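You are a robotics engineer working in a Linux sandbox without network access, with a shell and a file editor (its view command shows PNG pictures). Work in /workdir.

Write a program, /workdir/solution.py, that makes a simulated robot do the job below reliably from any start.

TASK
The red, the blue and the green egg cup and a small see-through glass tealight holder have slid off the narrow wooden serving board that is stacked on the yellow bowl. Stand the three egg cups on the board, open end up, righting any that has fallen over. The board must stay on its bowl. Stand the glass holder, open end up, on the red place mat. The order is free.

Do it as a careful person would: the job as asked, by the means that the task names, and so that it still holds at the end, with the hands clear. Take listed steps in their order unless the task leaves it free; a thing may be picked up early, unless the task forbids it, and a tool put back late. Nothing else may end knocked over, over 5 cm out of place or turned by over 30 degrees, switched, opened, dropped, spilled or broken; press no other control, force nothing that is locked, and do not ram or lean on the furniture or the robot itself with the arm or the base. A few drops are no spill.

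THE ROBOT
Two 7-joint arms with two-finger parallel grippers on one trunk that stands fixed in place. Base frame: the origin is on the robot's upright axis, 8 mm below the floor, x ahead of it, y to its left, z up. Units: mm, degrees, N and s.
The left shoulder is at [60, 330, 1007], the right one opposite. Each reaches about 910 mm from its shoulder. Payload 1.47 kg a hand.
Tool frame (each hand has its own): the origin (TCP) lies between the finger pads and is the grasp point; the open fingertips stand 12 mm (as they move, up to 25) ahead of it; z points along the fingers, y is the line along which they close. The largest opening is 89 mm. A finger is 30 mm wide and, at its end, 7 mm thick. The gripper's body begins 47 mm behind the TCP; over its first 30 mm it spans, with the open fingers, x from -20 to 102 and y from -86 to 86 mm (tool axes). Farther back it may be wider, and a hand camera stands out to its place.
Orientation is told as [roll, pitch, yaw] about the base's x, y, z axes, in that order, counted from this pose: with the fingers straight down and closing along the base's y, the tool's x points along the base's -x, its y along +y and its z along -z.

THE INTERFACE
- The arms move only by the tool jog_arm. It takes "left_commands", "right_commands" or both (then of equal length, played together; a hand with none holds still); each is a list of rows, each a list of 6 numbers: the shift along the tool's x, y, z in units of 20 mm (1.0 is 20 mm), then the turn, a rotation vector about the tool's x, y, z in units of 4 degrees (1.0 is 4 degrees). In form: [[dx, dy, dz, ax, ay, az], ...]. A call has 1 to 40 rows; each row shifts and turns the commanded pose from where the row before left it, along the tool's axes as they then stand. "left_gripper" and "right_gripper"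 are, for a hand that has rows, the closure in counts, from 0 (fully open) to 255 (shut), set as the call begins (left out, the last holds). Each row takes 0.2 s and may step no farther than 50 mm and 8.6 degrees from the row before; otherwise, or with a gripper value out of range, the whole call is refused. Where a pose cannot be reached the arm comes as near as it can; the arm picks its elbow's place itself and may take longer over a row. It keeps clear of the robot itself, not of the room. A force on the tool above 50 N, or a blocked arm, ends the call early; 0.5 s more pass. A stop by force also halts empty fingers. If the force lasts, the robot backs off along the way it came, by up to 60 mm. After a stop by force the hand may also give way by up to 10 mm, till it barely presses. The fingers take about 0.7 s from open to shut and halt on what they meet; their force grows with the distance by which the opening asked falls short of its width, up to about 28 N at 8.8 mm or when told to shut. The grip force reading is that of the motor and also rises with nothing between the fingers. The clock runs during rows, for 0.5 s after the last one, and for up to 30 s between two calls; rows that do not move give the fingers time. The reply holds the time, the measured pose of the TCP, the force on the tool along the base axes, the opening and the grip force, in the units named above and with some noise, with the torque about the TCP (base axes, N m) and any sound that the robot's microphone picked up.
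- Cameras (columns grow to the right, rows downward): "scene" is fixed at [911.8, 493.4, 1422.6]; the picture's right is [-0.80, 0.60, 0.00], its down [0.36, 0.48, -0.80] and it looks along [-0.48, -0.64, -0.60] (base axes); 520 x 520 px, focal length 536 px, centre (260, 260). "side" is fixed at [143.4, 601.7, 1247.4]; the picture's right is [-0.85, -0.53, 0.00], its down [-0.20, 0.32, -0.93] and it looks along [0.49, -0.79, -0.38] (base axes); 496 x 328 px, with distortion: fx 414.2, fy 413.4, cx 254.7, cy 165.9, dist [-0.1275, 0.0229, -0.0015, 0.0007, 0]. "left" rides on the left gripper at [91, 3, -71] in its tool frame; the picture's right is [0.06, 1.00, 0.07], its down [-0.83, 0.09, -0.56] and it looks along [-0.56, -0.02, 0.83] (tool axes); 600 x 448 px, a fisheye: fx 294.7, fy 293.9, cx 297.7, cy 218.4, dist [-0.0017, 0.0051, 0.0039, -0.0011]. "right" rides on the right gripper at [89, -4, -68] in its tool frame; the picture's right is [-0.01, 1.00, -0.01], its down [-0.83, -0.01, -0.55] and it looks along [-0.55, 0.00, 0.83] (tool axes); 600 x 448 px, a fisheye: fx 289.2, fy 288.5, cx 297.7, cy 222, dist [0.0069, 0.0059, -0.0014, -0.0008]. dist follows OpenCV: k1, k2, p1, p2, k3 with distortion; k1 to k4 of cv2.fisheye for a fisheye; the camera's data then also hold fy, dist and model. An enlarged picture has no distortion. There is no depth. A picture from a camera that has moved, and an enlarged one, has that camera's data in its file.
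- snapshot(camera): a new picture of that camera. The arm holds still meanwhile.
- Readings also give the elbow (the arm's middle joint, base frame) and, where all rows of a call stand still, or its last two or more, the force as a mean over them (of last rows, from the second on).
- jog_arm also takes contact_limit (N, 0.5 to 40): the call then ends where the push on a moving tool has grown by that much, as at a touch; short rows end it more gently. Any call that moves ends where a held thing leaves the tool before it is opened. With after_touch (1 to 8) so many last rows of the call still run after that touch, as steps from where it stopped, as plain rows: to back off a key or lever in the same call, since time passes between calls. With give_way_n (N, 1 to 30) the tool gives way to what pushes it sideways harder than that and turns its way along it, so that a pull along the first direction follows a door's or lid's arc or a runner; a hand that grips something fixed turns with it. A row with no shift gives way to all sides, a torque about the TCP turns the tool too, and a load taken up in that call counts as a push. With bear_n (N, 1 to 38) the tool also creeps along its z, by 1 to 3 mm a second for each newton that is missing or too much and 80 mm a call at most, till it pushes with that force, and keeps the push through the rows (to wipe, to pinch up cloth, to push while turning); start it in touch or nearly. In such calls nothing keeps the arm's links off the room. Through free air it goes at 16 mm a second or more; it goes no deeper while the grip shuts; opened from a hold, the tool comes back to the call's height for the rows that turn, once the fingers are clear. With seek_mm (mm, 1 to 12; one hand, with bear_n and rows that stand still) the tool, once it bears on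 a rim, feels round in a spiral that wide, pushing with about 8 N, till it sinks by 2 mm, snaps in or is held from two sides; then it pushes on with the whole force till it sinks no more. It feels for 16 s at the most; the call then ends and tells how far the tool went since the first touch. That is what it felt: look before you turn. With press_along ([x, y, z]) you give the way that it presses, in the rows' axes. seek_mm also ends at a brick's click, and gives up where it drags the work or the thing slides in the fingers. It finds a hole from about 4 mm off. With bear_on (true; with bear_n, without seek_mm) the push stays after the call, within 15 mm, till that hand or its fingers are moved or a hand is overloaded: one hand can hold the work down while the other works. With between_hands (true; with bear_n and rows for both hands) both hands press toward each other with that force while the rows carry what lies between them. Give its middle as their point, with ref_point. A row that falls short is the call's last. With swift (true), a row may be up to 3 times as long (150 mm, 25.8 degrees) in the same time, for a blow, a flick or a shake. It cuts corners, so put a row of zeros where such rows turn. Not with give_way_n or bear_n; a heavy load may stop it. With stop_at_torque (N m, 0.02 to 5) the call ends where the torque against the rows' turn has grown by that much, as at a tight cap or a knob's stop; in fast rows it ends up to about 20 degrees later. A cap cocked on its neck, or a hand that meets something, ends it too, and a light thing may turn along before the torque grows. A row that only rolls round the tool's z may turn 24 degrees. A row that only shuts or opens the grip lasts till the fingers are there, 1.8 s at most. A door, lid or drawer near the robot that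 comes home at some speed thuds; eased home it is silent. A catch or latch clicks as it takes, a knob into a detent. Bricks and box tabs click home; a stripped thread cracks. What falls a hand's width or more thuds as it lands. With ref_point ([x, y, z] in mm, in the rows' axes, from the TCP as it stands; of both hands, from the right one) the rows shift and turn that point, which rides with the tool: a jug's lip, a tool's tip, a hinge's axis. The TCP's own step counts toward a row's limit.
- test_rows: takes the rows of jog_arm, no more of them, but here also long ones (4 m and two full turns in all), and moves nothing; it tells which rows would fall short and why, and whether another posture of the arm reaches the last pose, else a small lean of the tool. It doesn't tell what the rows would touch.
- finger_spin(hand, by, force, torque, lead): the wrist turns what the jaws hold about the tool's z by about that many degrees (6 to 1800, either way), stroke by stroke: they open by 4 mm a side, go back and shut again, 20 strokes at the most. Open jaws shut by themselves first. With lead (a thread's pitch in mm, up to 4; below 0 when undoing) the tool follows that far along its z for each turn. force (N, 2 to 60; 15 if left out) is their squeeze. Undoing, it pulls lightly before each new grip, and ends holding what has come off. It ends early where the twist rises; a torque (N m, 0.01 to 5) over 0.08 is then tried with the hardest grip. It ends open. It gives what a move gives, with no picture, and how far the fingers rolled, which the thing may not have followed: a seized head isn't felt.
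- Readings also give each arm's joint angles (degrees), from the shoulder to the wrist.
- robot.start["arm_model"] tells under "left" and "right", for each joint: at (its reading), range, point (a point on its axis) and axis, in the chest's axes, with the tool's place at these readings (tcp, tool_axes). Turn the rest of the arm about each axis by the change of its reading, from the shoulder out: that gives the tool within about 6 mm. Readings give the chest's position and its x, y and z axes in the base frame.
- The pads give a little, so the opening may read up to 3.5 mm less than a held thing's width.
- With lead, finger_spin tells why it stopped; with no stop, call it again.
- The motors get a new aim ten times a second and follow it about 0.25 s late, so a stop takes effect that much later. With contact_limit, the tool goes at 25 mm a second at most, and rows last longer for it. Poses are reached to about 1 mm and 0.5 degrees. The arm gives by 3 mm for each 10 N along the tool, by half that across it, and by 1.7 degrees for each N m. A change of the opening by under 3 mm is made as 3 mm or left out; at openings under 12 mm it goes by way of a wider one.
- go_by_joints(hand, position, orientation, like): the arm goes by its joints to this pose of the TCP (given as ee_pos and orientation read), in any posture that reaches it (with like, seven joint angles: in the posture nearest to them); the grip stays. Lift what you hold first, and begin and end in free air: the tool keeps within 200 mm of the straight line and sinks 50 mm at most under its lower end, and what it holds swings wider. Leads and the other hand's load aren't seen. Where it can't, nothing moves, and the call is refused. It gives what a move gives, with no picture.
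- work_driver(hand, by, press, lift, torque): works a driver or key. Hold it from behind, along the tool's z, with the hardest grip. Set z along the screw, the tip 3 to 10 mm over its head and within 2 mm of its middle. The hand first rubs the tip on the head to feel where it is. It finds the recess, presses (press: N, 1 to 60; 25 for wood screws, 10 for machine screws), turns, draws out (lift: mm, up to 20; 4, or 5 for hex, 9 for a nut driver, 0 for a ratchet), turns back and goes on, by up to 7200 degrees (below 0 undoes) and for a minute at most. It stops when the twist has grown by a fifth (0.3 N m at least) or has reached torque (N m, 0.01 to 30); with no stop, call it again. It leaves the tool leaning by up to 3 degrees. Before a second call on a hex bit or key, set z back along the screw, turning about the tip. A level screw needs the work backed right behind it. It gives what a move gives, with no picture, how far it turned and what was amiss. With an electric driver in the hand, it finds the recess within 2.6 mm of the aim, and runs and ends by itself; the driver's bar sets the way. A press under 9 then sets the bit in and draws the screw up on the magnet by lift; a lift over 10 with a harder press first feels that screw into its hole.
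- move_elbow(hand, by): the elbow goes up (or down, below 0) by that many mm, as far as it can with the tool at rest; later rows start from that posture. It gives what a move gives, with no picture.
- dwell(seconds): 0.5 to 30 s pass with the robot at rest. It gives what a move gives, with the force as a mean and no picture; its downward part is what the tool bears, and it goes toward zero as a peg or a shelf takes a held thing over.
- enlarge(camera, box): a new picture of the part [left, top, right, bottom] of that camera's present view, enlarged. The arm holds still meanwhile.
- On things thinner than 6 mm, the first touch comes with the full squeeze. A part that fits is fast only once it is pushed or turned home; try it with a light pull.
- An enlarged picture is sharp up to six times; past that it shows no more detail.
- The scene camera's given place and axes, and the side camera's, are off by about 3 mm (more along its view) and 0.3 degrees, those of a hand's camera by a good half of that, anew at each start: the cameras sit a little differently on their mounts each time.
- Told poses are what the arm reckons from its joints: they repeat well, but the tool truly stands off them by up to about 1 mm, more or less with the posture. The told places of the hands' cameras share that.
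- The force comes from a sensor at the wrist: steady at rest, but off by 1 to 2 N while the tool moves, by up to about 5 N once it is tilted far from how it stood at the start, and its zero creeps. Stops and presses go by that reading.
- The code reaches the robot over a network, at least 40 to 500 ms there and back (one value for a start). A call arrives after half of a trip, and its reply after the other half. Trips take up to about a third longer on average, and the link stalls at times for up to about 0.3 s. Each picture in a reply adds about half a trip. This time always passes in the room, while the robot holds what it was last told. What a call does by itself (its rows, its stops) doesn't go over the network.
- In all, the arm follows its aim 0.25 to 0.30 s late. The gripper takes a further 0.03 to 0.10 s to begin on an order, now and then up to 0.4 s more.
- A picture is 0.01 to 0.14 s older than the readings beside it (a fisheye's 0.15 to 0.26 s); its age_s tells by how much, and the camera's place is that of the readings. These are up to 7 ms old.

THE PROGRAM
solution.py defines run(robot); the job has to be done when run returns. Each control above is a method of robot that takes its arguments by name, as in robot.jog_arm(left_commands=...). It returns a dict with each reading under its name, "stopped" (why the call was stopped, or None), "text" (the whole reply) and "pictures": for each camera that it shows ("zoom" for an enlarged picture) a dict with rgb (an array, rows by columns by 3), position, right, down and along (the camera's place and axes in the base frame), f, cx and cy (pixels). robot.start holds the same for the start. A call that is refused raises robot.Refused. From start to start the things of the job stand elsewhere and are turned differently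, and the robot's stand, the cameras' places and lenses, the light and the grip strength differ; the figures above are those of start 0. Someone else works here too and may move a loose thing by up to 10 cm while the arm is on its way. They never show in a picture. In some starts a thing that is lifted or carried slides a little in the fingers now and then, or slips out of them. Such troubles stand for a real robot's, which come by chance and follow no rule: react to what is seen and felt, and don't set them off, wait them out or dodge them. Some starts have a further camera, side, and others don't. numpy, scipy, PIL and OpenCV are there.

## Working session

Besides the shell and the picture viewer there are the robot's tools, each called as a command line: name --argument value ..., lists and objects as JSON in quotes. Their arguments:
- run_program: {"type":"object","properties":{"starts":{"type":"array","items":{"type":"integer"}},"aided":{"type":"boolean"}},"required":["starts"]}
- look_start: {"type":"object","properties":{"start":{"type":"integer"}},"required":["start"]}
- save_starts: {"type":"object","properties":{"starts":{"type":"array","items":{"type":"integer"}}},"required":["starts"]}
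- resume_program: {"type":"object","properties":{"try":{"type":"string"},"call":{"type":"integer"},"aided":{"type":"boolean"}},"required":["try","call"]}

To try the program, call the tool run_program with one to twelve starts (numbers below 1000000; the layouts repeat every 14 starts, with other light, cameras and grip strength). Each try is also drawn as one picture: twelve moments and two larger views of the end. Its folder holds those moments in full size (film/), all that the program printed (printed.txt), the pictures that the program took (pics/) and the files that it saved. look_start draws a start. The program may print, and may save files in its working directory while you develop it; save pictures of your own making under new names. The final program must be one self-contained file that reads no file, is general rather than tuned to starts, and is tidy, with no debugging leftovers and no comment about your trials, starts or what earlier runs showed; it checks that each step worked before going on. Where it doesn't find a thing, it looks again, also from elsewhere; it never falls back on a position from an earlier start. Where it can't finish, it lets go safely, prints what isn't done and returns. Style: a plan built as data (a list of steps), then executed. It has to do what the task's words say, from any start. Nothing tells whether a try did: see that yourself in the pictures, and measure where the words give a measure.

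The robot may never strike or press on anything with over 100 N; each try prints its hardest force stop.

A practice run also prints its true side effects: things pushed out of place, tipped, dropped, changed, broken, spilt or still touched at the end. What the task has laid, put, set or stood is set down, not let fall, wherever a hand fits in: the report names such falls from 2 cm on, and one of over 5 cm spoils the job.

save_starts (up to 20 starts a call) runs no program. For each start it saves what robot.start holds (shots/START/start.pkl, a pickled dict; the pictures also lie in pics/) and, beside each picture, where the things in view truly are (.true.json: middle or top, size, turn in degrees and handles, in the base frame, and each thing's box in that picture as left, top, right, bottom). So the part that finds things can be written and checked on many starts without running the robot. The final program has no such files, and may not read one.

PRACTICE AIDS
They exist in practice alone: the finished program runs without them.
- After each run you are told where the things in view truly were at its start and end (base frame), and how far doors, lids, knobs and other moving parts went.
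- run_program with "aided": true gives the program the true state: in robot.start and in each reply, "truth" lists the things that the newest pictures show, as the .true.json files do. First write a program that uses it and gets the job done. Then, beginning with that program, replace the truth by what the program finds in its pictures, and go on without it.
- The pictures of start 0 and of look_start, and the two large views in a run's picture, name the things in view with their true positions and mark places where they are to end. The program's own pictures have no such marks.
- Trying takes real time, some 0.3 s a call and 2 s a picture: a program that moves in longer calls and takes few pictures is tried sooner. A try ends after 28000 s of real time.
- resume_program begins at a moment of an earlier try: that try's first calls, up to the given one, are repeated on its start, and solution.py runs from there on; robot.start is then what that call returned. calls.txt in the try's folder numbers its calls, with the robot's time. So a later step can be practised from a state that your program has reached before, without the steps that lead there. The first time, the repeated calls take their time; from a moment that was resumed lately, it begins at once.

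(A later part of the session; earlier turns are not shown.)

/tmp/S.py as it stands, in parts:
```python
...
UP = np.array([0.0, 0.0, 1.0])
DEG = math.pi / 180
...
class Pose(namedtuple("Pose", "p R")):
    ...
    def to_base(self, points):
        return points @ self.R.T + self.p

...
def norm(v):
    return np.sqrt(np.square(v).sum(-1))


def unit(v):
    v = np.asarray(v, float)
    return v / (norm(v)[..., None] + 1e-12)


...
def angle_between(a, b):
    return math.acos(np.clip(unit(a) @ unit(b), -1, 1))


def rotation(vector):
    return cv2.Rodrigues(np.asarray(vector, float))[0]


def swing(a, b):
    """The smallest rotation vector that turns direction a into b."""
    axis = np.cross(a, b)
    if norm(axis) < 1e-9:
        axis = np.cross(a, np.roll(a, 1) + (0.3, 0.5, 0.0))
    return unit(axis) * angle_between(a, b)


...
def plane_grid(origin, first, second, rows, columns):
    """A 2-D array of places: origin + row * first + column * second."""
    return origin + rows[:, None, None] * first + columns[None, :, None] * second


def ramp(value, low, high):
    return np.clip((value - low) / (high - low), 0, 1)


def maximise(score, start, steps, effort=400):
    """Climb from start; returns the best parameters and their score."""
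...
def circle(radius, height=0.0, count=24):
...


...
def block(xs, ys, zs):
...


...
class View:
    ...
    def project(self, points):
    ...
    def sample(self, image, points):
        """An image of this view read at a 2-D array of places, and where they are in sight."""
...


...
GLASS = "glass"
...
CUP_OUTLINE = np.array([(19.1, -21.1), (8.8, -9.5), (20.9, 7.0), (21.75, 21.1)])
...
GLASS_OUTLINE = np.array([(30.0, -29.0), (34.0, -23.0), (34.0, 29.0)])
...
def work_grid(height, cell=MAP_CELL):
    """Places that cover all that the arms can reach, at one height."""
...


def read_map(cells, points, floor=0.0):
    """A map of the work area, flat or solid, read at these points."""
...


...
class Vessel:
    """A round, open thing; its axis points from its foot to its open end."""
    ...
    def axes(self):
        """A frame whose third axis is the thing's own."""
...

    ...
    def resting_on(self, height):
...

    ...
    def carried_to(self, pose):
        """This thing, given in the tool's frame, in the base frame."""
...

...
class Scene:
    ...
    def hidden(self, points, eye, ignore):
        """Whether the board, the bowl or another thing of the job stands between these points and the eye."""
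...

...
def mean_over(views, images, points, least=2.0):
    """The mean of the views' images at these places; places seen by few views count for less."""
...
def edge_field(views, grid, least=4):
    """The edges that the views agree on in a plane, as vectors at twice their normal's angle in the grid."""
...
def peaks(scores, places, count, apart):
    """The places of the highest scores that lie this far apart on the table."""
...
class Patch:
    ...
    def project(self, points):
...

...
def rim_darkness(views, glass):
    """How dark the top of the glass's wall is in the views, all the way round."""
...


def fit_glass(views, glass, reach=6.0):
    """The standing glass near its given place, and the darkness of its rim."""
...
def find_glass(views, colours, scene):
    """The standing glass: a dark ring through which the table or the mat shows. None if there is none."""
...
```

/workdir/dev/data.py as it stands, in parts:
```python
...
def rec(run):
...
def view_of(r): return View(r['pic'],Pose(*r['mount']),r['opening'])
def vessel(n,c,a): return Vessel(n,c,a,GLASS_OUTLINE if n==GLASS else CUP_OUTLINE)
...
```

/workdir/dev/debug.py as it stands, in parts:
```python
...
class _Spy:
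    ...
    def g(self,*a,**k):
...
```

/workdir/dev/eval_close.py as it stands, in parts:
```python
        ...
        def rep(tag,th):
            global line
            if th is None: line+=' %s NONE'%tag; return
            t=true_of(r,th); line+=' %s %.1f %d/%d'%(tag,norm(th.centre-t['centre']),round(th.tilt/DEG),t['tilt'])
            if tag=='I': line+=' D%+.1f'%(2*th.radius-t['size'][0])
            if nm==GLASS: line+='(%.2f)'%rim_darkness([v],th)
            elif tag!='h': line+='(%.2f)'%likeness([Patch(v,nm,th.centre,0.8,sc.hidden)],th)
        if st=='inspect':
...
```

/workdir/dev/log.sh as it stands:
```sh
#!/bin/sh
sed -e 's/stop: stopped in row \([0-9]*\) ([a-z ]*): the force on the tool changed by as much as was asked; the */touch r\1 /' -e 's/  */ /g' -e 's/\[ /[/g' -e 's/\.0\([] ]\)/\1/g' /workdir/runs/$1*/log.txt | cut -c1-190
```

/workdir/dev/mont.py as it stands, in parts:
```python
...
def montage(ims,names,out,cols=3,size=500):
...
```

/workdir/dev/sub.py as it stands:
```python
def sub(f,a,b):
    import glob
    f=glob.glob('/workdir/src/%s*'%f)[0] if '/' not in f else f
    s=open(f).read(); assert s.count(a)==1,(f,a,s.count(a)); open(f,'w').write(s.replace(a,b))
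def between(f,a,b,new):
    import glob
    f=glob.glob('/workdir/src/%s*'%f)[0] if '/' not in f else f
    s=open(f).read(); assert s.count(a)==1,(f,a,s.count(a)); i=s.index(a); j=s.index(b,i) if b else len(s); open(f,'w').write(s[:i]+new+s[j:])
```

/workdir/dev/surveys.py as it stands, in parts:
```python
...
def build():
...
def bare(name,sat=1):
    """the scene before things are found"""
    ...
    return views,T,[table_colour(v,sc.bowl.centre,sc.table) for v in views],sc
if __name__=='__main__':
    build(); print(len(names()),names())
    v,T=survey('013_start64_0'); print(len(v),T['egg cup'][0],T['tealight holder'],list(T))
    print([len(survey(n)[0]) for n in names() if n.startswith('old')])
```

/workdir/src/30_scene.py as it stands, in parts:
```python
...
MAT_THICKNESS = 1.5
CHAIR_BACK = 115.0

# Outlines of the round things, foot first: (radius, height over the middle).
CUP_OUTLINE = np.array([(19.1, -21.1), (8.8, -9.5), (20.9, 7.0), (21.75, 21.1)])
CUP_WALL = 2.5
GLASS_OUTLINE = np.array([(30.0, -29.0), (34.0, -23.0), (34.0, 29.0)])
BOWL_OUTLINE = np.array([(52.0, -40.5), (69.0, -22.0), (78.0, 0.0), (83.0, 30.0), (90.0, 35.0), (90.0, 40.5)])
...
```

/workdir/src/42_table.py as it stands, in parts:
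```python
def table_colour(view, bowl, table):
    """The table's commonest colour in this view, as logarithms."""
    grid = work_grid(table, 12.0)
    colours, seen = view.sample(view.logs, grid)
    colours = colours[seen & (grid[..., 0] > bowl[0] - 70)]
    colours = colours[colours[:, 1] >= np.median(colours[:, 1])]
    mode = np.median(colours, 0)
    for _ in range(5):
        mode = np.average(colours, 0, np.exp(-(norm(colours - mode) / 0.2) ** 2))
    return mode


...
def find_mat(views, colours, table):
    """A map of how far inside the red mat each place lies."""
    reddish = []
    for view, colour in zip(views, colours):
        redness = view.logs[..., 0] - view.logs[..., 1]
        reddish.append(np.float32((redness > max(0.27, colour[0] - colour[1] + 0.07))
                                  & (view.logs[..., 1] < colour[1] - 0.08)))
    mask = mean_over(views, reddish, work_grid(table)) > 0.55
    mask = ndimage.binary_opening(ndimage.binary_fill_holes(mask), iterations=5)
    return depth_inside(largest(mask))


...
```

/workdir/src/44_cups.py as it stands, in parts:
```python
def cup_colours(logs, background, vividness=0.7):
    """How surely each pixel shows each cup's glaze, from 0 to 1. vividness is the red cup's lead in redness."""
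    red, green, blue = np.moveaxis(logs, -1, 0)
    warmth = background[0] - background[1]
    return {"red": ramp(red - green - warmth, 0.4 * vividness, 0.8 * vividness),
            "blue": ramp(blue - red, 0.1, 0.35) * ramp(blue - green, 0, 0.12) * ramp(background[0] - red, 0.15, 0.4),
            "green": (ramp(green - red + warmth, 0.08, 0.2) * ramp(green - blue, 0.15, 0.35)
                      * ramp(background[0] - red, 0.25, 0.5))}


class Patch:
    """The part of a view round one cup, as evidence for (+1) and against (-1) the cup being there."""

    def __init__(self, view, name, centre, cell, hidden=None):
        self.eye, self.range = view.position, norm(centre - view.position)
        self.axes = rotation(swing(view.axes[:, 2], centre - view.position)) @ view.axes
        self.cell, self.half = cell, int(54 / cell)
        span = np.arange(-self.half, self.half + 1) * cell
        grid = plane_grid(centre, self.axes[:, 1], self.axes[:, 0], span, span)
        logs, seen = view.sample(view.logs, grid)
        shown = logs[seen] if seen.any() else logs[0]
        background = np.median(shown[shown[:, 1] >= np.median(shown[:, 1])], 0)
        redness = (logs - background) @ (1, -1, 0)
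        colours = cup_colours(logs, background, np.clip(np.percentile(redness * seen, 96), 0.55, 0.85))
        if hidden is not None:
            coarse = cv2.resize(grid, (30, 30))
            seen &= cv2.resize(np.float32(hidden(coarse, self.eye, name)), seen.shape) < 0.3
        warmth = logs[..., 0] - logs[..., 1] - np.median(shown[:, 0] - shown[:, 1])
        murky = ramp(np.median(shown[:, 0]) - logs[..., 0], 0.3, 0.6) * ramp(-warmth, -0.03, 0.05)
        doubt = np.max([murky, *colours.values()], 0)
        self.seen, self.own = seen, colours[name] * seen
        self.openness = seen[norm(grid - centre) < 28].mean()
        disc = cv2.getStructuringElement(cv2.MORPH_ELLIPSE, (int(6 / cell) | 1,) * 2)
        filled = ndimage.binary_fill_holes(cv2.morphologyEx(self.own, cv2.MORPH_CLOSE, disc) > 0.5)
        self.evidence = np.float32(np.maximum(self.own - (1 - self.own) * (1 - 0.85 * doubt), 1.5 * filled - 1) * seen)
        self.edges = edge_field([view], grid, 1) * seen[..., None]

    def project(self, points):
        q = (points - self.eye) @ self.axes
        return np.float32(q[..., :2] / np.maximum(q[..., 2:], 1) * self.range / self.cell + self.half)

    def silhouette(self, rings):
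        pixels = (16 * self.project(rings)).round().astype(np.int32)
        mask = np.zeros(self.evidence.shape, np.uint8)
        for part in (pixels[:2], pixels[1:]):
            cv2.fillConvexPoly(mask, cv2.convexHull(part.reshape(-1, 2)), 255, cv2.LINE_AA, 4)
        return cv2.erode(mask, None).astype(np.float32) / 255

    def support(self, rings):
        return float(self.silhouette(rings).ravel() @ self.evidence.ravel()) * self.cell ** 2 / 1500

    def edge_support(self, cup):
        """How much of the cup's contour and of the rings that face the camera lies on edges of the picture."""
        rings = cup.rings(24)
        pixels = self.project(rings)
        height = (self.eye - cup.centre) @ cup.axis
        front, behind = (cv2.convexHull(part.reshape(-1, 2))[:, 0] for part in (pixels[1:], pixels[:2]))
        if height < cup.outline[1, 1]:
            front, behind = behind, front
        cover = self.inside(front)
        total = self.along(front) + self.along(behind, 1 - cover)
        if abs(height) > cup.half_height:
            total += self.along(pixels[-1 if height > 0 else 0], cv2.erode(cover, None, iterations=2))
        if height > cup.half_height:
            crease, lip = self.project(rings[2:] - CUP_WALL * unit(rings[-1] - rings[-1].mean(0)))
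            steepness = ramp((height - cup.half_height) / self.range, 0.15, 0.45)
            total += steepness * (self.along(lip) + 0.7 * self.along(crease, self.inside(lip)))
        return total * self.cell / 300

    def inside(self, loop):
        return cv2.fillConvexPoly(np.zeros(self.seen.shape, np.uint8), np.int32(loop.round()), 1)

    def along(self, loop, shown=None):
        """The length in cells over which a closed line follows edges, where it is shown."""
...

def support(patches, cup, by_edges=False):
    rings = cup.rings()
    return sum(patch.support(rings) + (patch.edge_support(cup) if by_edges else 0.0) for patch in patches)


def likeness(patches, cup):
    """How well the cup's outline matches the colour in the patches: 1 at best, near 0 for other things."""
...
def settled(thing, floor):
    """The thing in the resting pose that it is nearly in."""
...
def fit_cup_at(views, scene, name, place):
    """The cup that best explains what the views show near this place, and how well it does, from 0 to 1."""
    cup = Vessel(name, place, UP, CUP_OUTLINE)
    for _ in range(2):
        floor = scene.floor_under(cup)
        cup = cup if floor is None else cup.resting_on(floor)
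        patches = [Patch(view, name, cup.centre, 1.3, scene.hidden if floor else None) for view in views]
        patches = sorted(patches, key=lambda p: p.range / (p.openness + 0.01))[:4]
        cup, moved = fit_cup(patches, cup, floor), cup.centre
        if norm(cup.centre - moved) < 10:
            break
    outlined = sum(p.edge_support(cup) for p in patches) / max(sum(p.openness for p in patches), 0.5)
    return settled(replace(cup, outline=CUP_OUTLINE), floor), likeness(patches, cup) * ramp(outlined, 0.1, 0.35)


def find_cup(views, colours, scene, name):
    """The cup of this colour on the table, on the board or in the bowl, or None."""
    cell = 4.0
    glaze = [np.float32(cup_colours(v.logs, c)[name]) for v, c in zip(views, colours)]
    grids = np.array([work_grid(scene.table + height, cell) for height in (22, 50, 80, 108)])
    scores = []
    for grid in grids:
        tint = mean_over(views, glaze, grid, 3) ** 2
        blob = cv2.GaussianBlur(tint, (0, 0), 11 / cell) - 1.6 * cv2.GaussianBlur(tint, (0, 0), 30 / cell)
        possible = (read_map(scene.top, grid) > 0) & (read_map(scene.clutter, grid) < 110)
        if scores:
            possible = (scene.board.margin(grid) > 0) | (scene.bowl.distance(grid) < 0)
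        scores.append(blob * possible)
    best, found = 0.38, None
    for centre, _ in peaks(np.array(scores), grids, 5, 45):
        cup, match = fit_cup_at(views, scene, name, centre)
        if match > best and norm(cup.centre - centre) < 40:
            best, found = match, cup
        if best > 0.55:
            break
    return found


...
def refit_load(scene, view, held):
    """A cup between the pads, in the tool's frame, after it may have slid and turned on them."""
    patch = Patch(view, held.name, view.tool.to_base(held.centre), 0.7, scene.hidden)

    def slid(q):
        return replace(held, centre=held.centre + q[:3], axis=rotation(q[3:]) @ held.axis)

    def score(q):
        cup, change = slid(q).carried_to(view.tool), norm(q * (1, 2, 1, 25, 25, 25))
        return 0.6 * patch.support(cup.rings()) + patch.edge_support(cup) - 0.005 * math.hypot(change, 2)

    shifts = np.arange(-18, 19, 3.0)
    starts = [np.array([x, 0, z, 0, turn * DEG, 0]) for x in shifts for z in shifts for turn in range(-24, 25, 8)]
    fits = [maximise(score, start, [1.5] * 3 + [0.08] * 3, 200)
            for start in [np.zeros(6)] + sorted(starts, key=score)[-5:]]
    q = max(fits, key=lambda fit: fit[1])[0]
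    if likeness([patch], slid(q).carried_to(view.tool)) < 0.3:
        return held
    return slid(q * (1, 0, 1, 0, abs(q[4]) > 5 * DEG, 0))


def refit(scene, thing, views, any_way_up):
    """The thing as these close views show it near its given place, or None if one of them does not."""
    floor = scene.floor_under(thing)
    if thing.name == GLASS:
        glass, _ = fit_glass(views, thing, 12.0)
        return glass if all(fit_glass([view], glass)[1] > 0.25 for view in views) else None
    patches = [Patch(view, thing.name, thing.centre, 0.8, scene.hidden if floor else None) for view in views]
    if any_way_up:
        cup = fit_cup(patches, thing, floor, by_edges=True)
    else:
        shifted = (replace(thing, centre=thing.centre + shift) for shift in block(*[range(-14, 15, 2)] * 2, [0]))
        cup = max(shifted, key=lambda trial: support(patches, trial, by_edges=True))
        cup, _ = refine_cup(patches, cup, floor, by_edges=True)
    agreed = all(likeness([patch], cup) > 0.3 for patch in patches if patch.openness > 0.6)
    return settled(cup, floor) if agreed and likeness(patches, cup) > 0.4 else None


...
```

run_program --starts '[311,315,320]' --aided true

```text
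start 311: the program ran to its end; ended at 313 s after 154 calls; force stops 0; side effects: none; picture: runs/016_start311/film.png
truly, at the start (base frame, mm): egg cup middle [733.0, 221.0, 773.0], turned 47.0 degrees; serving board middle [685.0, 17.0, 836.0], turned -87.0 degrees; egg cup middle [655.0, 221.0, 773.0], turned -169.0 degrees; egg cup middle [694.0, 205.0, 773.0], turned -87.0 degrees; tealight holder middle [564.0, -108.0, 781.0], turned 93.0 degrees; place mat middle [733.0, -384.0, 753.0], its own corners [[546.0, -177.0, 753.0], [589.0, -622.0, 753.0], [920.0, -590.0, 753.0], [878.0, -145.0, 753.0]], 100% lying open; enamel bowl middle [689.0, 16.0, 793.0], turned -95.0 degrees
truly, at the end (base frame, mm): egg cup middle [733.0, 221.0, 773.0], turned 47.0 degrees; serving board middle [685.0, 17.0, 836.0], turned -87.0 degrees; egg cup middle [655.0, 221.0, 773.0], turned -169.0 degrees; egg cup middle [694.0, 205.0, 773.0], turned -87.0 degrees; tealight holder middle [699.0, -332.0, 782.0], turned -40.0 degrees; place mat middle [733.0, -384.0, 753.0], its own corners [[546.0, -177.0, 753.0], [589.0, -622.0, 753.0], [920.0, -590.0, 753.0], [878.0, -145.0, 753.0]], 100% lying open
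truly, parts that move: coffee mill crank turns from 0 (shut) to 360 (open) degrees: -0 at the start, -0 to -0 on the way, -0 at the end; coffee mill drawer slides from 0 (shut) to 85 (open) mm: 0 at the start, 0 to 0 on the way, 0 at the end; lighter button slides from 0 (shut) to 5 (open) mm: -0 at the start, -0 to -0 on the way, -0 at the end; kitchen scale tare button slides from 0 (shut) to 2 (open) mm: -0 at the start, -0 to -0 on the way, -0 at the end

start 315: the program ran to its end; ended at 166 s after 81 calls; force stops 0; side effects: votive tipped; votive lies mostly off the cloth; picture: runs/016_start315/film.png
truly, at the start (base frame, mm): egg cup middle [697.0, 137.0, 774.0], turned 49.0 degrees; serving board middle [593.0, -92.0, 837.0], turned -72.0 degrees; egg cup middle [664.0, 283.0, 774.0], turned -2.0 degrees; egg cup middle [630.0, 94.0, 774.0], turned -96.0 degrees; tealight holder middle [467.0, -182.0, 783.0], turned -88.0 degrees; place mat middle [574.0, -487.0, 755.0], its own corners [[423.0, -252.0, 755.0], [393.0, -698.0, 755.0], [725.0, -721.0, 755.0], [755.0, -275.0, 755.0]], 100% lying open; enamel bowl middle [592.0, -86.0, 794.0], turned -104.0 degrees; coffee mill crank middle [811.0, -22.0, 938.0], turned to -0.0 degrees (shut 0.0, open 360.0); lighter button middle [728.0, 333.0, 779.0], slid to -0.0 (shut 0.0, open 5.0)
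truly, at the end (base frame, mm): 
truly, parts that move: coffee mill crank turns from 0 (shut) to 360 (open) degrees: -0 at the start, -0 to -0 on the way, -0 at the end; lighter button slides from 0 (shut) to 5 (open) mm: -0 at the start, -0 to -0 on the way, -0 at the end; coffee mill drawer slides from 0 (shut) to 85 (open) mm: 0 at the start, 0 to 0 on the way, 0 at the end; kitchen scale tare button slides from 0 (shut) to 2 (open) mm: -0 at the start, -0 to -0 on the way, -0 at the end
S); job.put(GLASS,0 in leans)
                     ~~~~~~~^^^^^^^^^^^^^^^^^^
  File "solution.py", line 1676, in g
    try: r=f(self,*a,**k)
           ~^^^^^^^^^^^^^
  File "solution.py", line 1562, in put
    self.locate(thing, [arm.zoom(thing.centre)])
    ~~~~~~~~~~~^^^^^^^^^^^^^^^^^^^^^^^^^^^^^^^^^
  File "solution.py", line 1676, in g
    try: r=f(self,*a,**k)
           ~^^^^^^^^^^^^^
  File "solution.py", line 1487, in locate
    found = refit(self.scene, thing, views, any_way_up)
  File "solution.py", line 1612, in refit
    t=[t for t in _T['now'] if t['name']=='tealight holder'][0]
      ~~~~~~~~~~~~~~~~~~~~~~~~~~~~~~~~~~~~~~~~~~~~~~~~~~~~~~^^^
IndexError: list index out of range

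start 320: the program ran to its end; ended at 183 s after 82 calls; force stops 0; side effects: votive tipped; votive lies mostly off the cloth; picture: runs/016_start320/film.png
truly, at the start (base frame, mm): egg cup middle [603.0, 423.0, 778.0], turned 136.0 degrees; serving board middle [601.0, -28.0, 841.0], turned -100.0 degrees; egg cup middle [484.0, 247.0, 778.0], turned 31.0 degrees; egg cup middle [618.0, 69.0, 778.0], turned 77.0 degrees; tealight holder middle [457.0, -41.0, 786.0], turned 168.0 degrees; place mat middle [624.0, -436.0, 758.0], its own corners [[447.0, -220.0, 758.0], [468.0, -667.0, 758.0], [800.0, -651.0, 758.0], [780.0, -205.0, 758.0]], 100% lying open; enamel bowl middle [596.0, -31.0, 797.0], turned -99.0 degrees; coffee mill crank middle [790.0, 53.0, 941.0], turned to -0.0 degrees (shut 0.0, open 360.0)
truly, at the end (base frame, mm): 
truly, parts that move: coffee mill crank turns from 0 (shut) to 360 (open) degrees: -0 at the start, -0 to -0 on the way, -0 at the end; coffee mill drawer slides from 0 (shut) to 85 (open) mm: 0 at the start, 0 to 0 on the way, 0 at the end; lighter button slides from 0 (shut) to 5 (open) mm: -0 at the start, -0 to -0 on the way, -0 at the end; kitchen scale tare button slides from 0 (shut) to 2 (open) mm: -0 at the start, -0 to -0 on the way, -0 at the end
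S); job.put(GLASS,0 in leans)
                     ~~~~~~~^^^^^^^^^^^^^^^^^^
  File "solution.py", line 1676, in g
    try: r=f(self,*a,**k)
           ~^^^^^^^^^^^^^
  File "solution.py", line 1562, in put
    self.locate(thing, [arm.zoom(thing.centre)])
    ~~~~~~~~~~~^^^^^^^^^^^^^^^^^^^^^^^^^^^^^^^^^
  File "solution.py", line 1676, in g
    try: r=f(self,*a,**k)
           ~^^^^^^^^^^^^^
  File "solution.py", line 1487, in locate
    found = refit(self.scene, thing, views, any_way_up)
  File "solution.py", line 1612, in refit
    t=[t for t in _T['now'] if t['name']=='tealight holder'][0]
      ~~~~~~~~~~~~~~~~~~~~~~~~~~~~~~~~~~~~~~~~~~~~~~~~~~~~~~^^^
IndexError: list index out of range
```

```bash
cd /workdir; for n in 315 320; do dev/log.sh 016_start$n | grep -v "^ *File\|~~\|^Trace" | sed -n '/#6[0-9] t.* pick/,/release/p' | cut -c1-150; done; cat > /tmp/g.py <<'E'
import sys; sys.path.insert(0,'dev')
from data import *
ims=[];nm=[]
for n,ks in ((311,(1,2,3)),(315,(1,)),(320,(1,))):
    R=rec('016_start%d'%n)
    for k in ks:
        sv=[r for r in R if r['step'] and r['step'][0]=='survey'][8*k:8*k+8]
        z=[r for r in R if r['pic'].get('model')!='fisheye' and r['call']>sv[-1]['call']]
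        t=[t for t in z[0]['truth'] if t['name']=='tealight holder'][0]; print(t['centre'],t['tilt'],t['yaw'],z[0]['things'][GLASS][1])
        for r in (sv[0],sv[2],sv[3]):
            v=view_of(r); c=v.project(np.array(t['centre'],float)); ims.append(cv2.resize(cv2.getRectSubPix(v.rgb,(100,100),tuple(c.tolist())),(280,280),interpolation=cv2.INTER_CUBIC)); nm.append(str(n))
        for r in (z[0],z[1],z[3]): ims.append(r['pic']['rgb'].copy()); nm.append(str(r['call']))
montage(ims,nm,'view/a.png',6,260)
E
python3 /tmp/g.py
```

```text
#68 t139 pick glass
 p[420.9 -784.8 787.9] h-132 t52 r0 w68+19 held[2 0 4] [0.6 -0 0.8] gap31.4 top110 cpu0
 truth {'name': 'tealight holder', 'centre': [418.0, -788.0, 787], 'size': [68.0, 68.0, 58], 'yaw': 137.0, 'tilt': 91, 'foot_top_z': [739.0, 834]}
 at [418 -788 787] tilt90 err [0 0 0] tilt 91
 gripped 67.8 [-0.5, 1.0, 0.5] [16.7, 75.4, -67.9, 99.1, 18.8, 48.9, 89.3]
 opening 67.8
#74 t151 put glass False
 p[419.4 -790.7 787.5] h-132 t-38 r-0 w68+19 held[2 0 4] [0.6 -0 0.8] gap45.8 top63 cpu0
 #78 touch r16 [419.6, -791.4, 788.5] [1.0, -0.6, -2.1] 67.8
 release dz 1.0
#68 t145 pick glass
 p[505.8 -739 794.9] h35 t-35 r0 w68+19 held[0 0 6] [-0.8 0 0.6] gap63.1 top90 cpu0
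 truth {'name': 'tealight holder', 'centre': [503.0, -741.0, 790], 'size': [68.0, 68.0, 58], 'yaw': 131.0, 'tilt': 92, 'foot_top_z': [747.0, 834]}
 at [503 -741 790] tilt90 err [0 0 0] tilt 92
 gripped 68 [0.1, 0.7, 0.2] [-11.1, 53.0, -30.1, 77.8, -9.3, 67.3, -63.8]
 opening 68.0
#74 t158 put glass False
 p[495.4 108.3 789.6] h20 t55 r0 w68+19 held[0 0 6] [-0.8 0 0.6] gap25.1 top190 cpu1
 #79 touch r16 [496.5, 108.4, 790.3] [0.3, 0.6, 0.3] 68.0
 release dz 0.7
[628.0, -691.0, 785.0] 91 -58.0 [-0.8 -0.5  0.0]
[630.0, -690.0, 781.0] 180 -79.0 [-0.0 -0.0 -1.0]
[634.0, -792.0, 786.0] 90 -71.0 [0.9 0.3 0.0]
[418.0, -788.0, 787.0] 91 137.0 [-0.7 -0.7  0.0]
[503.0, -741.0, 790.0] 92 131.0 [-0.8 -0.6  0.0]
```

View /workdir/view/a.png

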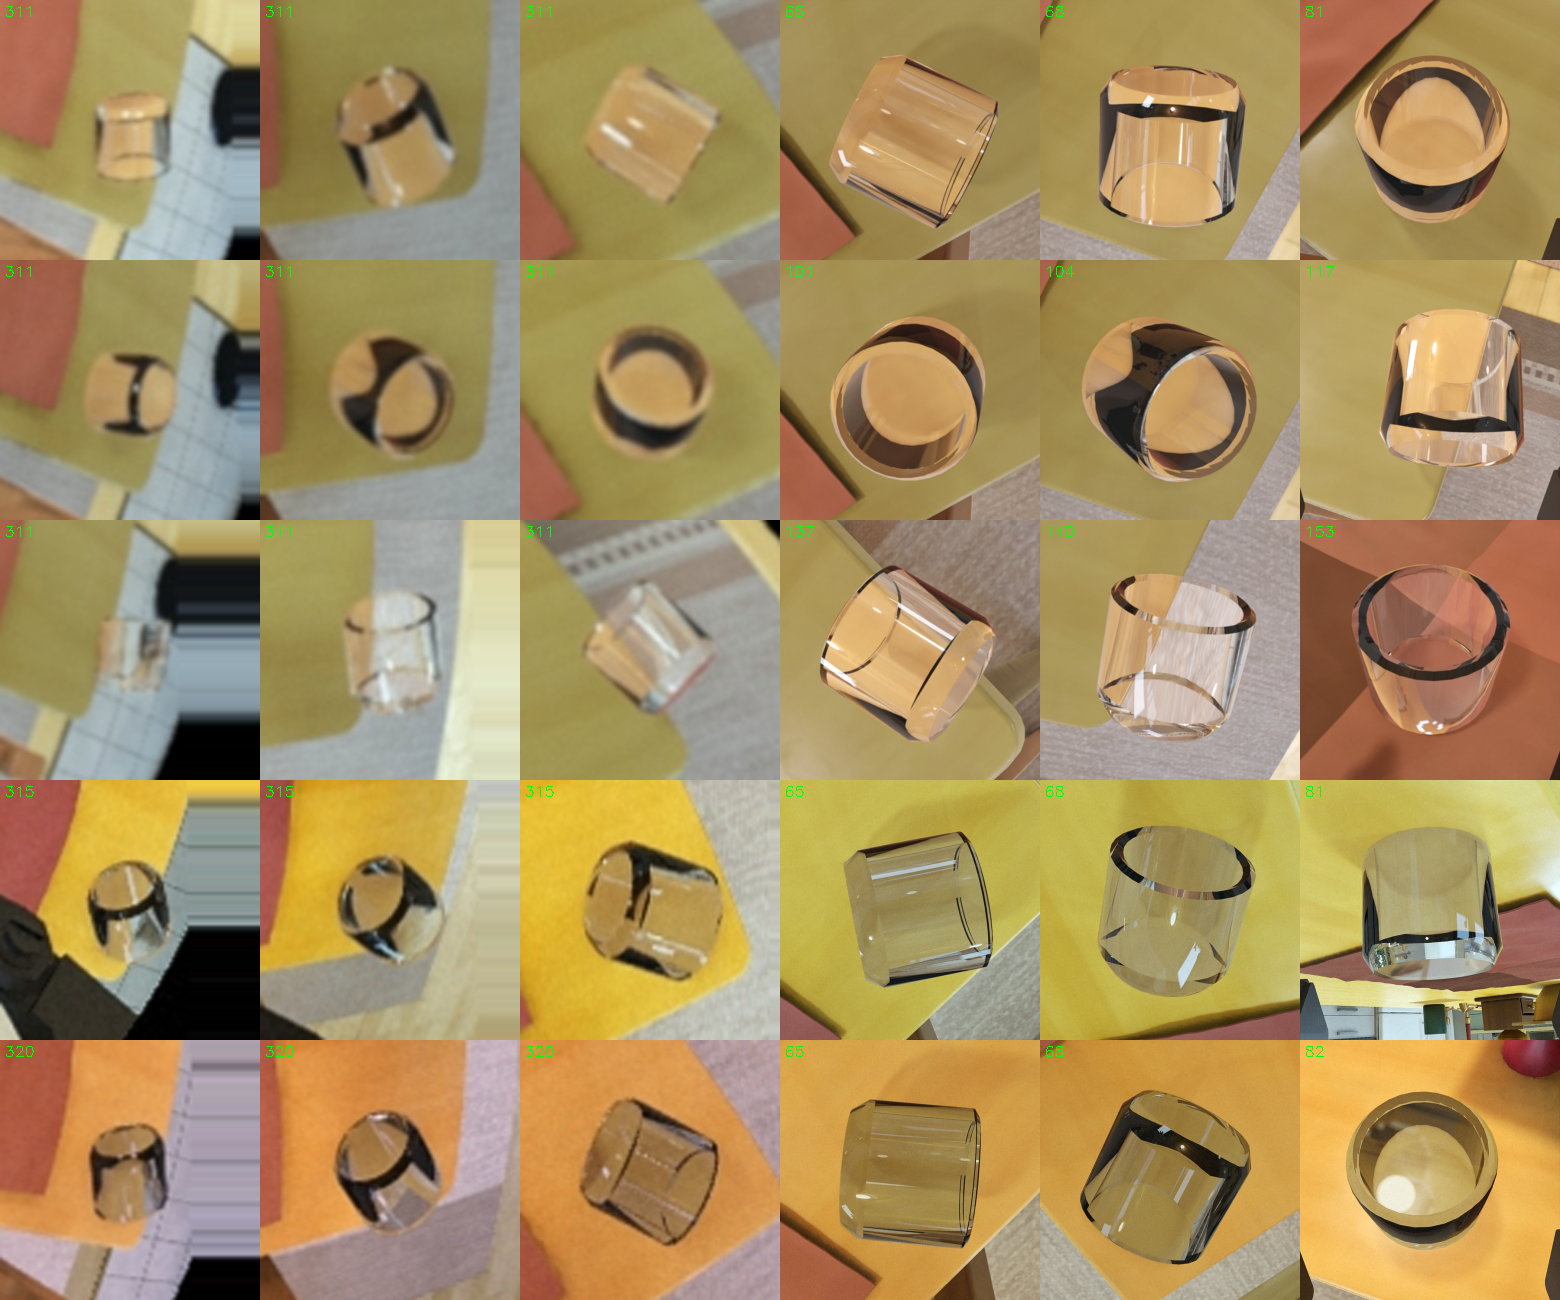

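```bash
cd /workdir && cp -r src /tmp/src_before_glass && export OMP_NUM_THREADS=1 OPENBLAS_NUM_THREADS=1 && cat > /tmp/g2.py <<'E'
import sys; sys.path.insert(0,'dev')
from surveys import *
from multiprocessing import Pool
cv2.setNumThreads(1)
build()
NS=['015_start300_1','015_start303_1','015_start305_1','015_start309_1','016_start311_1','016_start311_2','016_start311_3','016_start315_1','016_start320_1']
def one(n):
    views,T,colours,scene=bare(n); g=find_glass(views,colours,scene); t=T['tealight holder'][0]
    print(n,t['centre'],t['tilt'],g and (g.centre,rim_darkness(views,g)))
    ims=[]
    for v in (views[2],views[3]):
        b=np.float32(cv2.morphologyEx(v.logs,cv2.MORPH_GRADIENT,np.ones((3,3))).max(2))
        ims.append(np.uint8(np.dstack([ramp(b,0.05,0.3)]*3)*255))
    return ims
ims=Pool(2).map(one,NS)
montage([i[1] for i in ims],NS,'view/a.png',3,500)
for run,calls in (('016_start311',(81,101,104,107)),('016_start315',(81,)),('016_start320',(82,))):
    for r in rec(run):
        if r['call'] in calls and r['pic'].get('model')!='fisheye':
            print(run,r['call'],fit_glass([view_of(r)],vessel(GLASS,r['things'][GLASS][0],UP),12.)[1])
E
python3 /tmp/g2.py
```

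```text
015_start300_1 [699.0, -254.0, 775.0] 92 (array([ 701.1, -242.7,  770.9]), 0.18672935664653778)
015_start303_1 [615.0, -284.0, 788.0] 90 None
016_start311_3 [634.0, -792.0, 786.0] 90 None
016_start315_1 [418.0, -788.0, 787.0] 91 None
016_start320_1 [503.0, -741.0, 790.0] 92 (array([ 489.6, -739.3,  788.3]), 0.30859410762786865)
015_start305_1 [641.0, -300.0, 793.0] 91 None
015_start309_1 [663.0, -255.0, 787.0] 90 None
016_start311_1 [628.0, -691.0, 785.0] 91 None
016_start311_2 [630.0, -690.0, 781.0] 180 (array([ 622.7, -684.0,  779.7]), 0.23101621866226196)
016_start311 81 0.3381608724594116
016_start311 101 0.26639997959136963
016_start311 104 0.3238831162452698
016_start311 107 0.4111942648887634
016_start315 81 0.32994401454925537
016_start320 82 0.46354663372039795
```

View /workdir/view/a.png

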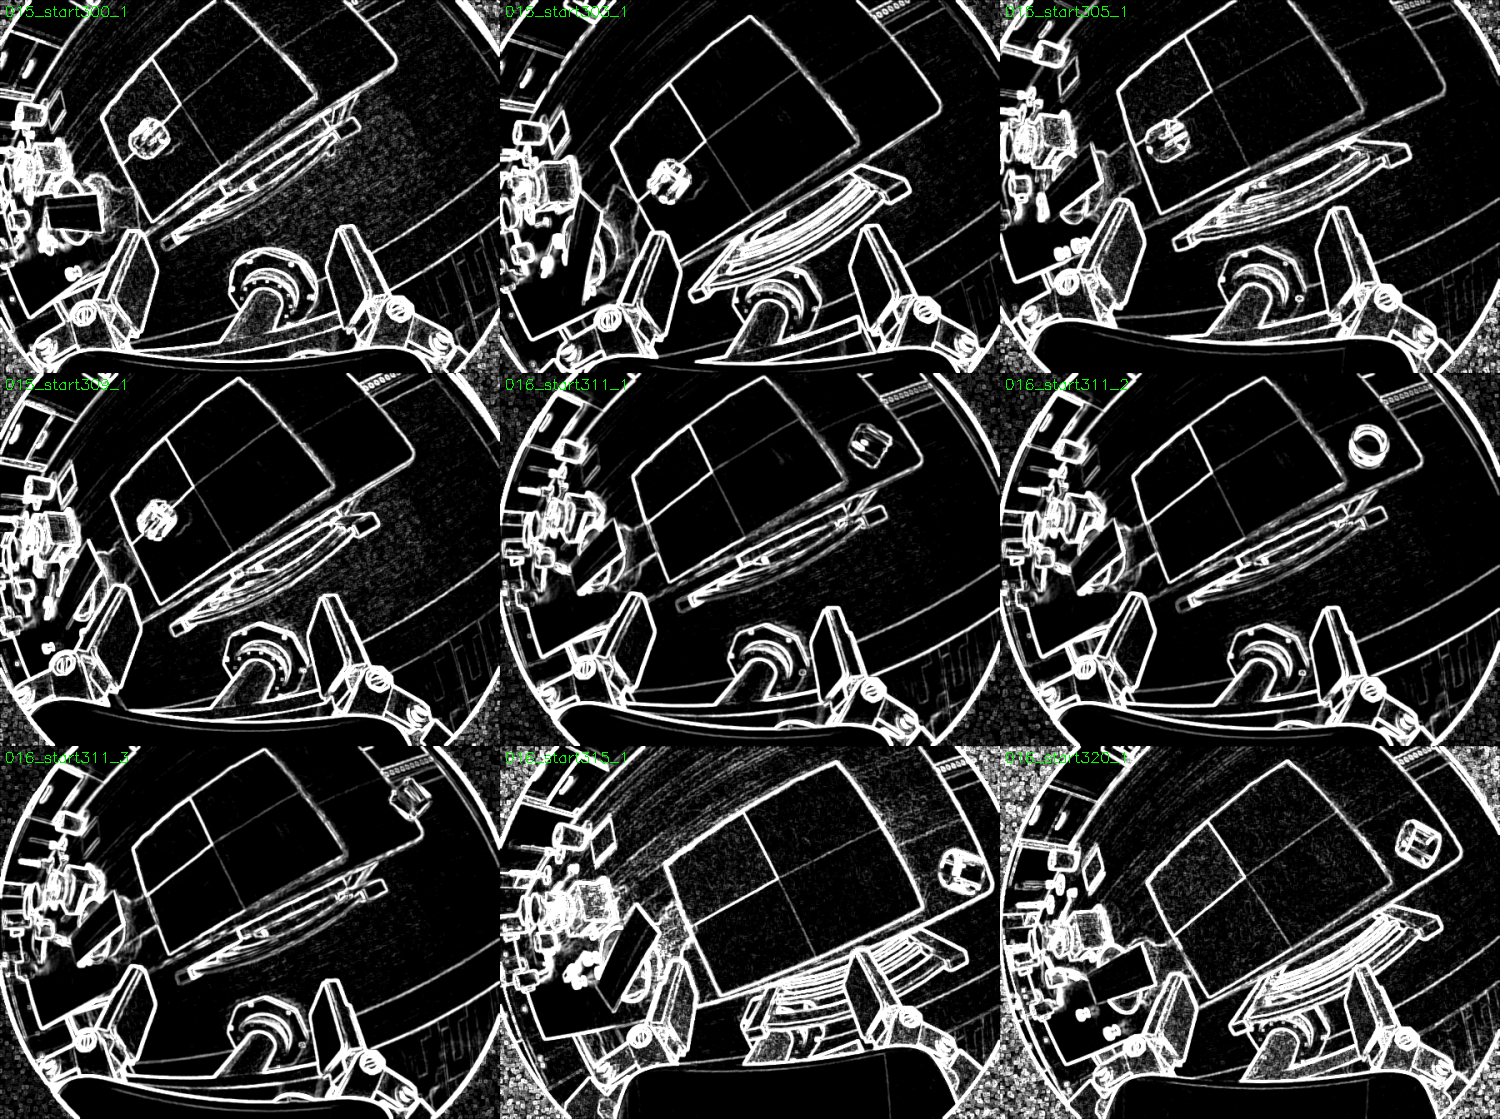

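```bash
cd /workdir && PYTHONPATH=dev python3 - <<'E'
from sub import *
s=open('src/44_cups.py').read()
i=s.index('class Patch:'); j=s.index('def support(patches')
new='''class Patch:
    """The part of a view round one thing, seen square on, with its edges."""

    def __init__(self, view, thing, cell, hidden=None):
        self.eye, self.range = view.position, norm(thing.centre - view.position)
        self.axes = rotation(swing(view.axes[:, 2], thing.centre - view.position)) @ view.axes
        self.cell, self.half = cell, int((thing.radius + 32) / cell)
        span = np.arange(-self.half, self.half + 1) * cell
        grid = plane_grid(thing.centre, self.axes[:, 1], self.axes[:, 0], span, span)
        self.logs, self.seen = view.sample(view.logs, grid)
        if hidden is not None:
            covered = hidden(cv2.resize(grid, (30, 30)), self.eye, thing.name)
            self.seen &= cv2.resize(np.float32(covered), self.seen.shape) < 0.3
        self.openness = self.seen[norm(grid - thing.centre) < thing.radius + 6].mean()
        self.edges = edge_field([view], grid, 1) * self.seen[..., None]

    def project(self, points):
        q = (points - self.eye) @ self.axes
        return np.float32(q[..., :2] / np.maximum(q[..., 2:], 1) * self.range / self.cell + self.half)

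    def edge_support(self, thing):
        """How much of the thing's contour and of the rings that face the camera lies on edges of the picture."""
        rings = thing.rings(24)
        pixels = self.project(rings)
        height = (self.eye - thing.centre) @ thing.axis
        front, behind = (cv2.convexHull(part.reshape(-1, 2))[:, 0] for part in (pixels[1:], pixels[:2]))
        if height < thing.outline[1, 1]:
            front, behind = behind, front
        cover = self.inside(front)
        total = self.along(front) + self.along(behind, 1 - cover)
        if abs(height) > thing.half_height:
            total += self.along(pixels[-1 if height > 0 else 0], cv2.erode(cover, None, iterations=2))
        if height > thing.half_height:
            crease, lip = self.project(rings[-2:] - WALL * unit(rings[-1] - rings[-1].mean(0)))
            steepness = ramp((height - thing.half_height) / self.range, 0.15, 0.45)
            total += steepness * (self.along(lip) + 0.7 * self.along(crease, self.inside(lip)))
        return total * self.cell / 300

'''+s[s.index('    def inside(self, loop):'):j]+'''class CupPatch(Patch):
    """A patch round a cup, whose colours speak for (+1) or against (-1) the cup being there."""

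    def __init__(self, view, cup, cell, hidden=None):
        super().__init__(view, cup, cell, hidden)
        logs, seen = self.logs, self.seen
        shown = logs[seen] if seen.any() else logs[0]
        background = np.median(shown[shown[:, 1] >= np.median(shown[:, 1])], 0)
        vividness = np.percentile(redness(logs - background) * seen, 96)
        colours = cup_colours(logs, background, np.clip(vividness, 0.55, 0.85))
        murky = (ramp(np.median(shown[:, 0]) - logs[..., 0], 0.3, 0.6)
                 * ramp(np.median(redness(shown)) - redness(logs), -0.03, 0.05))
        doubt = np.max([murky, *colours.values()], 0)
        self.own = colours[cup.name] * seen
        disc = cv2.getStructuringElement(cv2.MORPH_ELLIPSE, (int(6 / cell) | 1,) * 2)
        filled = ndimage.binary_fill_holes(cv2.morphologyEx(self.own, cv2.MORPH_CLOSE, disc) > 0.5)
        self.evidence = np.float32(np.maximum(self.own - (1 - self.own) * (1 - 0.85 * doubt), 1.5 * filled - 1) * seen)

'''+s[s.index('    def silhouette(self'):s.index('    def edge_support(self')]+'''
def clearest(patches):
    return sorted(patches, key=lambda patch: patch.range / (patch.openness + 0.01))[:4]


def outlined(patches, thing):
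    """The thing's edge support for each patch that shows it."""
    return sum(patch.edge_support(thing) for patch in patches) / max(sum(patch.openness for patch in patches), 0.5)


'''
open('src/44_cups.py','w').write(s[:i]+new+s[j:])
sub('30','CUP_WALL = 2.5\n','')
sub('30','CHAIR_BACK = 115.0\n','CHAIR_BACK = 115.0\nWALL = 2.5\n')
between('44','        patches = [Patch(view, name, cup.centre, 1.3','        cup, moved =','''        patches = clearest(CupPatch(view, cup, 1.3, scene.hidden if floor else None) for view in views)
''')
between('44','    outlined = sum(','\n\ndef find_cup','''    match = likeness(patches, cup) * ramp(outlined(patches, cup), 0.1, 0.35)
    return settled(replace(cup, outline=CUP_OUTLINE), floor), match
''')
sub('44','Patch(view, held.name, view.tool.to_base(held.centre), 0.7, scene.hidden)','CupPatch(view, held.carried_to(view.tool), 0.7, scene.hidden)')
sub('44','Patch(view, thing.name, thing.centre, 0.8,','CupPatch(view, thing, 0.8,')
sub('44','    warmth = background[0] - background[1]\n','    warmth = redness(background)\n')
sub('42','def table_colour(','''def redness(logs):
    return logs[..., 0] - logs[..., 1]


def table_colour(''')
between('42','    reddish = []','    mask = mean_over','''    reddish = [np.float32((redness(view.logs) > max(0.27, redness(colour) + 0.07))
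                          & (view.logs[..., 1] < colour[1] - 0.08)) for view, colour in zip(views, colours)]
''')
sub('dev/eval_close.py','Patch(v,nm,th.centre,0.8','CupPatch(v,th,0.8')
E
export OMP_NUM_THREADS=1 OPENBLAS_NUM_THREADS=1 && cat > /tmp/g3.py <<'E'
import sys; sys.path.insert(0,'dev')
from surveys import *
from multiprocessing import Pool
cv2.setNumThreads(1)
NS=['015_start300_1','015_start303_1','015_start305_1','015_start309_1','016_start311_1','016_start311_2','016_start311_3','016_start315_1','016_start320_1']
AX=dict(zip(NS,[(.1,-1,0),(-.3,1,0),(0,-1,0),(-.3,1,0),(-.8,-.5,0),(0,0,-1),(.9,.3,0),(-.7,-.7,0),(-.8,-.6,0)]))
def fit_any(patches,glass,floor):
    poses=[replace(glass,axis=a).resting_on(floor) for a in (UP,-UP,*circle(1.0,count=24))]
    shifts=block(*[range(-12,13,3)]*2,[0])
    def varied(g,q): return replace(g,centre=g.centre+(q[0],q[1],0),axis=rotation(q[2]*UP)@g.axis)
    trials=sorted((max(((outlined(patches,varied(g,s)),varied(g,s)) for s in shifts),key=lambda t:t[0]) for g in poses),key=lambda t:-t[0])
    out=[]
    for _,g in trials[:6]:
        q,s=maximise(lambda q:outlined(patches,varied(g,q)),[0,0,0],[1.5,1.5,.08],100); out.append((s,varied(g,q)))
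    return sorted(out,key=lambda t:-t[0])
def one(n):
    views,T,colours,scene=bare(n); t=T['tealight holder'][0]; ax=np.array(AX.get(n,UP),float)
    busy=[np.float32(ramp(cv2.morphologyEx(v.logs,cv2.MORPH_GRADIENT,np.ones((5,5))).max(2),0.12,0.3)) for v in views]
    grid=work_grid(scene.table+32,4.); b=mean_over(views,busy,grid,3)**2
    blob=(cv2.GaussianBlur(b,(0,0),20/4)-1.3*cv2.GaussianBlur(b,(0,0),45/4))*(read_map(scene.top,grid)>0)*(read_map(scene.clutter,grid)<110)
    light=[np.float32((v.logs[...,1]>c[1]-0.6)&(v.logs[...,0]-v.logs[...,2]>0.25)) for v,c in zip(views,colours)]
    out=n; t0=time.time()
    for i,(p,s) in enumerate(peaks(blob,grid,8,50)):
        g=Vessel(GLASS,p,UP,GLASS_OUTLINE); patches=clearest(Patch(v,g,1.5,scene.hidden) for v in views)
        r=fit_any(patches,g,scene.table); g=r[0][1]; clear=mean_over(views,light,g.centre+np.array([circle(10.),circle(22.)])).mean()
        if norm(p-t['centre'])<30:
            out+='\n   TRUE #%d off%.0f s%.2f c%.2f e%.1f a%.0f rival %.2f\n      '%(i,norm((p-t['centre'])[:2]),r[0][0],clear,norm(g.centre-t['centre']),angle_between(g.axis,ax)/DEG,next((s for s,h in r if angle_between(h.axis,g.axis)>.5),0))
        else: out+=' [%.2f c%.2f]'%(r[0][0],clear)
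    print(out,'%.0fs'%(time.time()-t0),flush=True)
if __name__=='__main__': Pool(2).map(one,NS+['013_start61_0','013_start64_0','013_start68_1'],1)
E
python3 /tmp/g3.py
```

```text
015_start300_1 [0.36 c0.40] [0.49 c0.05] [0.48 c0.82] [0.33 c0.36] [0.32 c0.44]
   TRUE #5 off28 s0.88 c0.77 e2.2 a1 rival 0.69
       [0.52 c0.46] [0.19 c0.21] 46s
015_start303_1 [0.46 c0.34] [0.25 c0.53] [0.41 c0.34] [0.60 c0.84] [0.41 c0.05] [0.36 c0.54]
   TRUE #6 off21 s0.55 c0.27 e2.8 a0 rival 0.55
       [0.29 c0.20] 48s
015_start305_1 [0.34 c0.32] [0.36 c0.15] [0.29 c0.52] [0.32 c0.33] [0.18 c0.48] [0.39 c0.45] [0.24 c0.66] [0.33 c0.73] 48s
015_start309_1 [0.30 c0.20] [0.33 c0.53] [0.26 c0.39] [0.26 c0.57]
   TRUE #4 off15 s0.65 c0.67 e4.7 a2 rival 0.64
       [0.59 c0.73] [0.34 c0.59] [0.37 c0.64] 47s
016_start311_1 [0.32 c0.68] [0.46 c0.31] [0.46 c0.41] [0.20 c0.75] [0.54 c0.74] [0.21 c0.04]
   TRUE #6 off11 s0.47 c0.59 e6.3 a178 rival 0.46
       [0.26 c0.86] 51s
016_start311_2 [0.29 c0.65] [0.45 c0.30] [0.46 c0.40] [0.17 c0.04]
   TRUE #4 off14 s0.96 c0.72 e3.4 a180 rival 0.78
       [0.21 c0.03] [0.54 c0.76] [0.31 c0.30] 55s
016_start311_3 [0.30 c0.65] [0.45 c0.30] [0.44 c0.42] [0.20 c0.04]
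   TRUE #4 off27 s0.31 c0.25 e9.3 a90 rival 0.27
       [0.21 c0.04] [0.50 c0.77] [0.22 c0.84] 49s
016_start315_1 [0.47 c0.31] [0.37 c0.37] [0.41 c0.01] [0.39 c0.47] [0.39 c0.57] [0.37 c0.13] [0.37 c0.64] [0.34 c0.26] 45s
016_start320_1 [0.33 c0.38] [0.47 c0.21] [0.33 c0.99] [0.31 c0.58] [0.24 c0.19] [0.26 c0.90] [0.51 c0.78] [0.25 c0.79] 51s
013_start61_0 [0.37 c0.40] [0.37 c0.24] [0.37 c0.23] [0.59 c0.81] [0.27 c0.06] [0.28 c0.49] [0.52 c0.78] [0.36 c0.24] 53s
013_start64_0 [0.31 c0.09] [0.33 c0.35] [0.27 c0.65] [0.58 c0.80] [0.26 c0.89] [0.35 c0.11] [0.84 c0.45] [0.40 c0.00] 45s
013_start68_1 [0.29 c0.98] [0.32 c0.64] [0.52 c0.76] [0.26 c0.54] [0.47 c0.59] [0.25 c0.93] [0.91 c0.50] [0.38 c0.13] 50s
```

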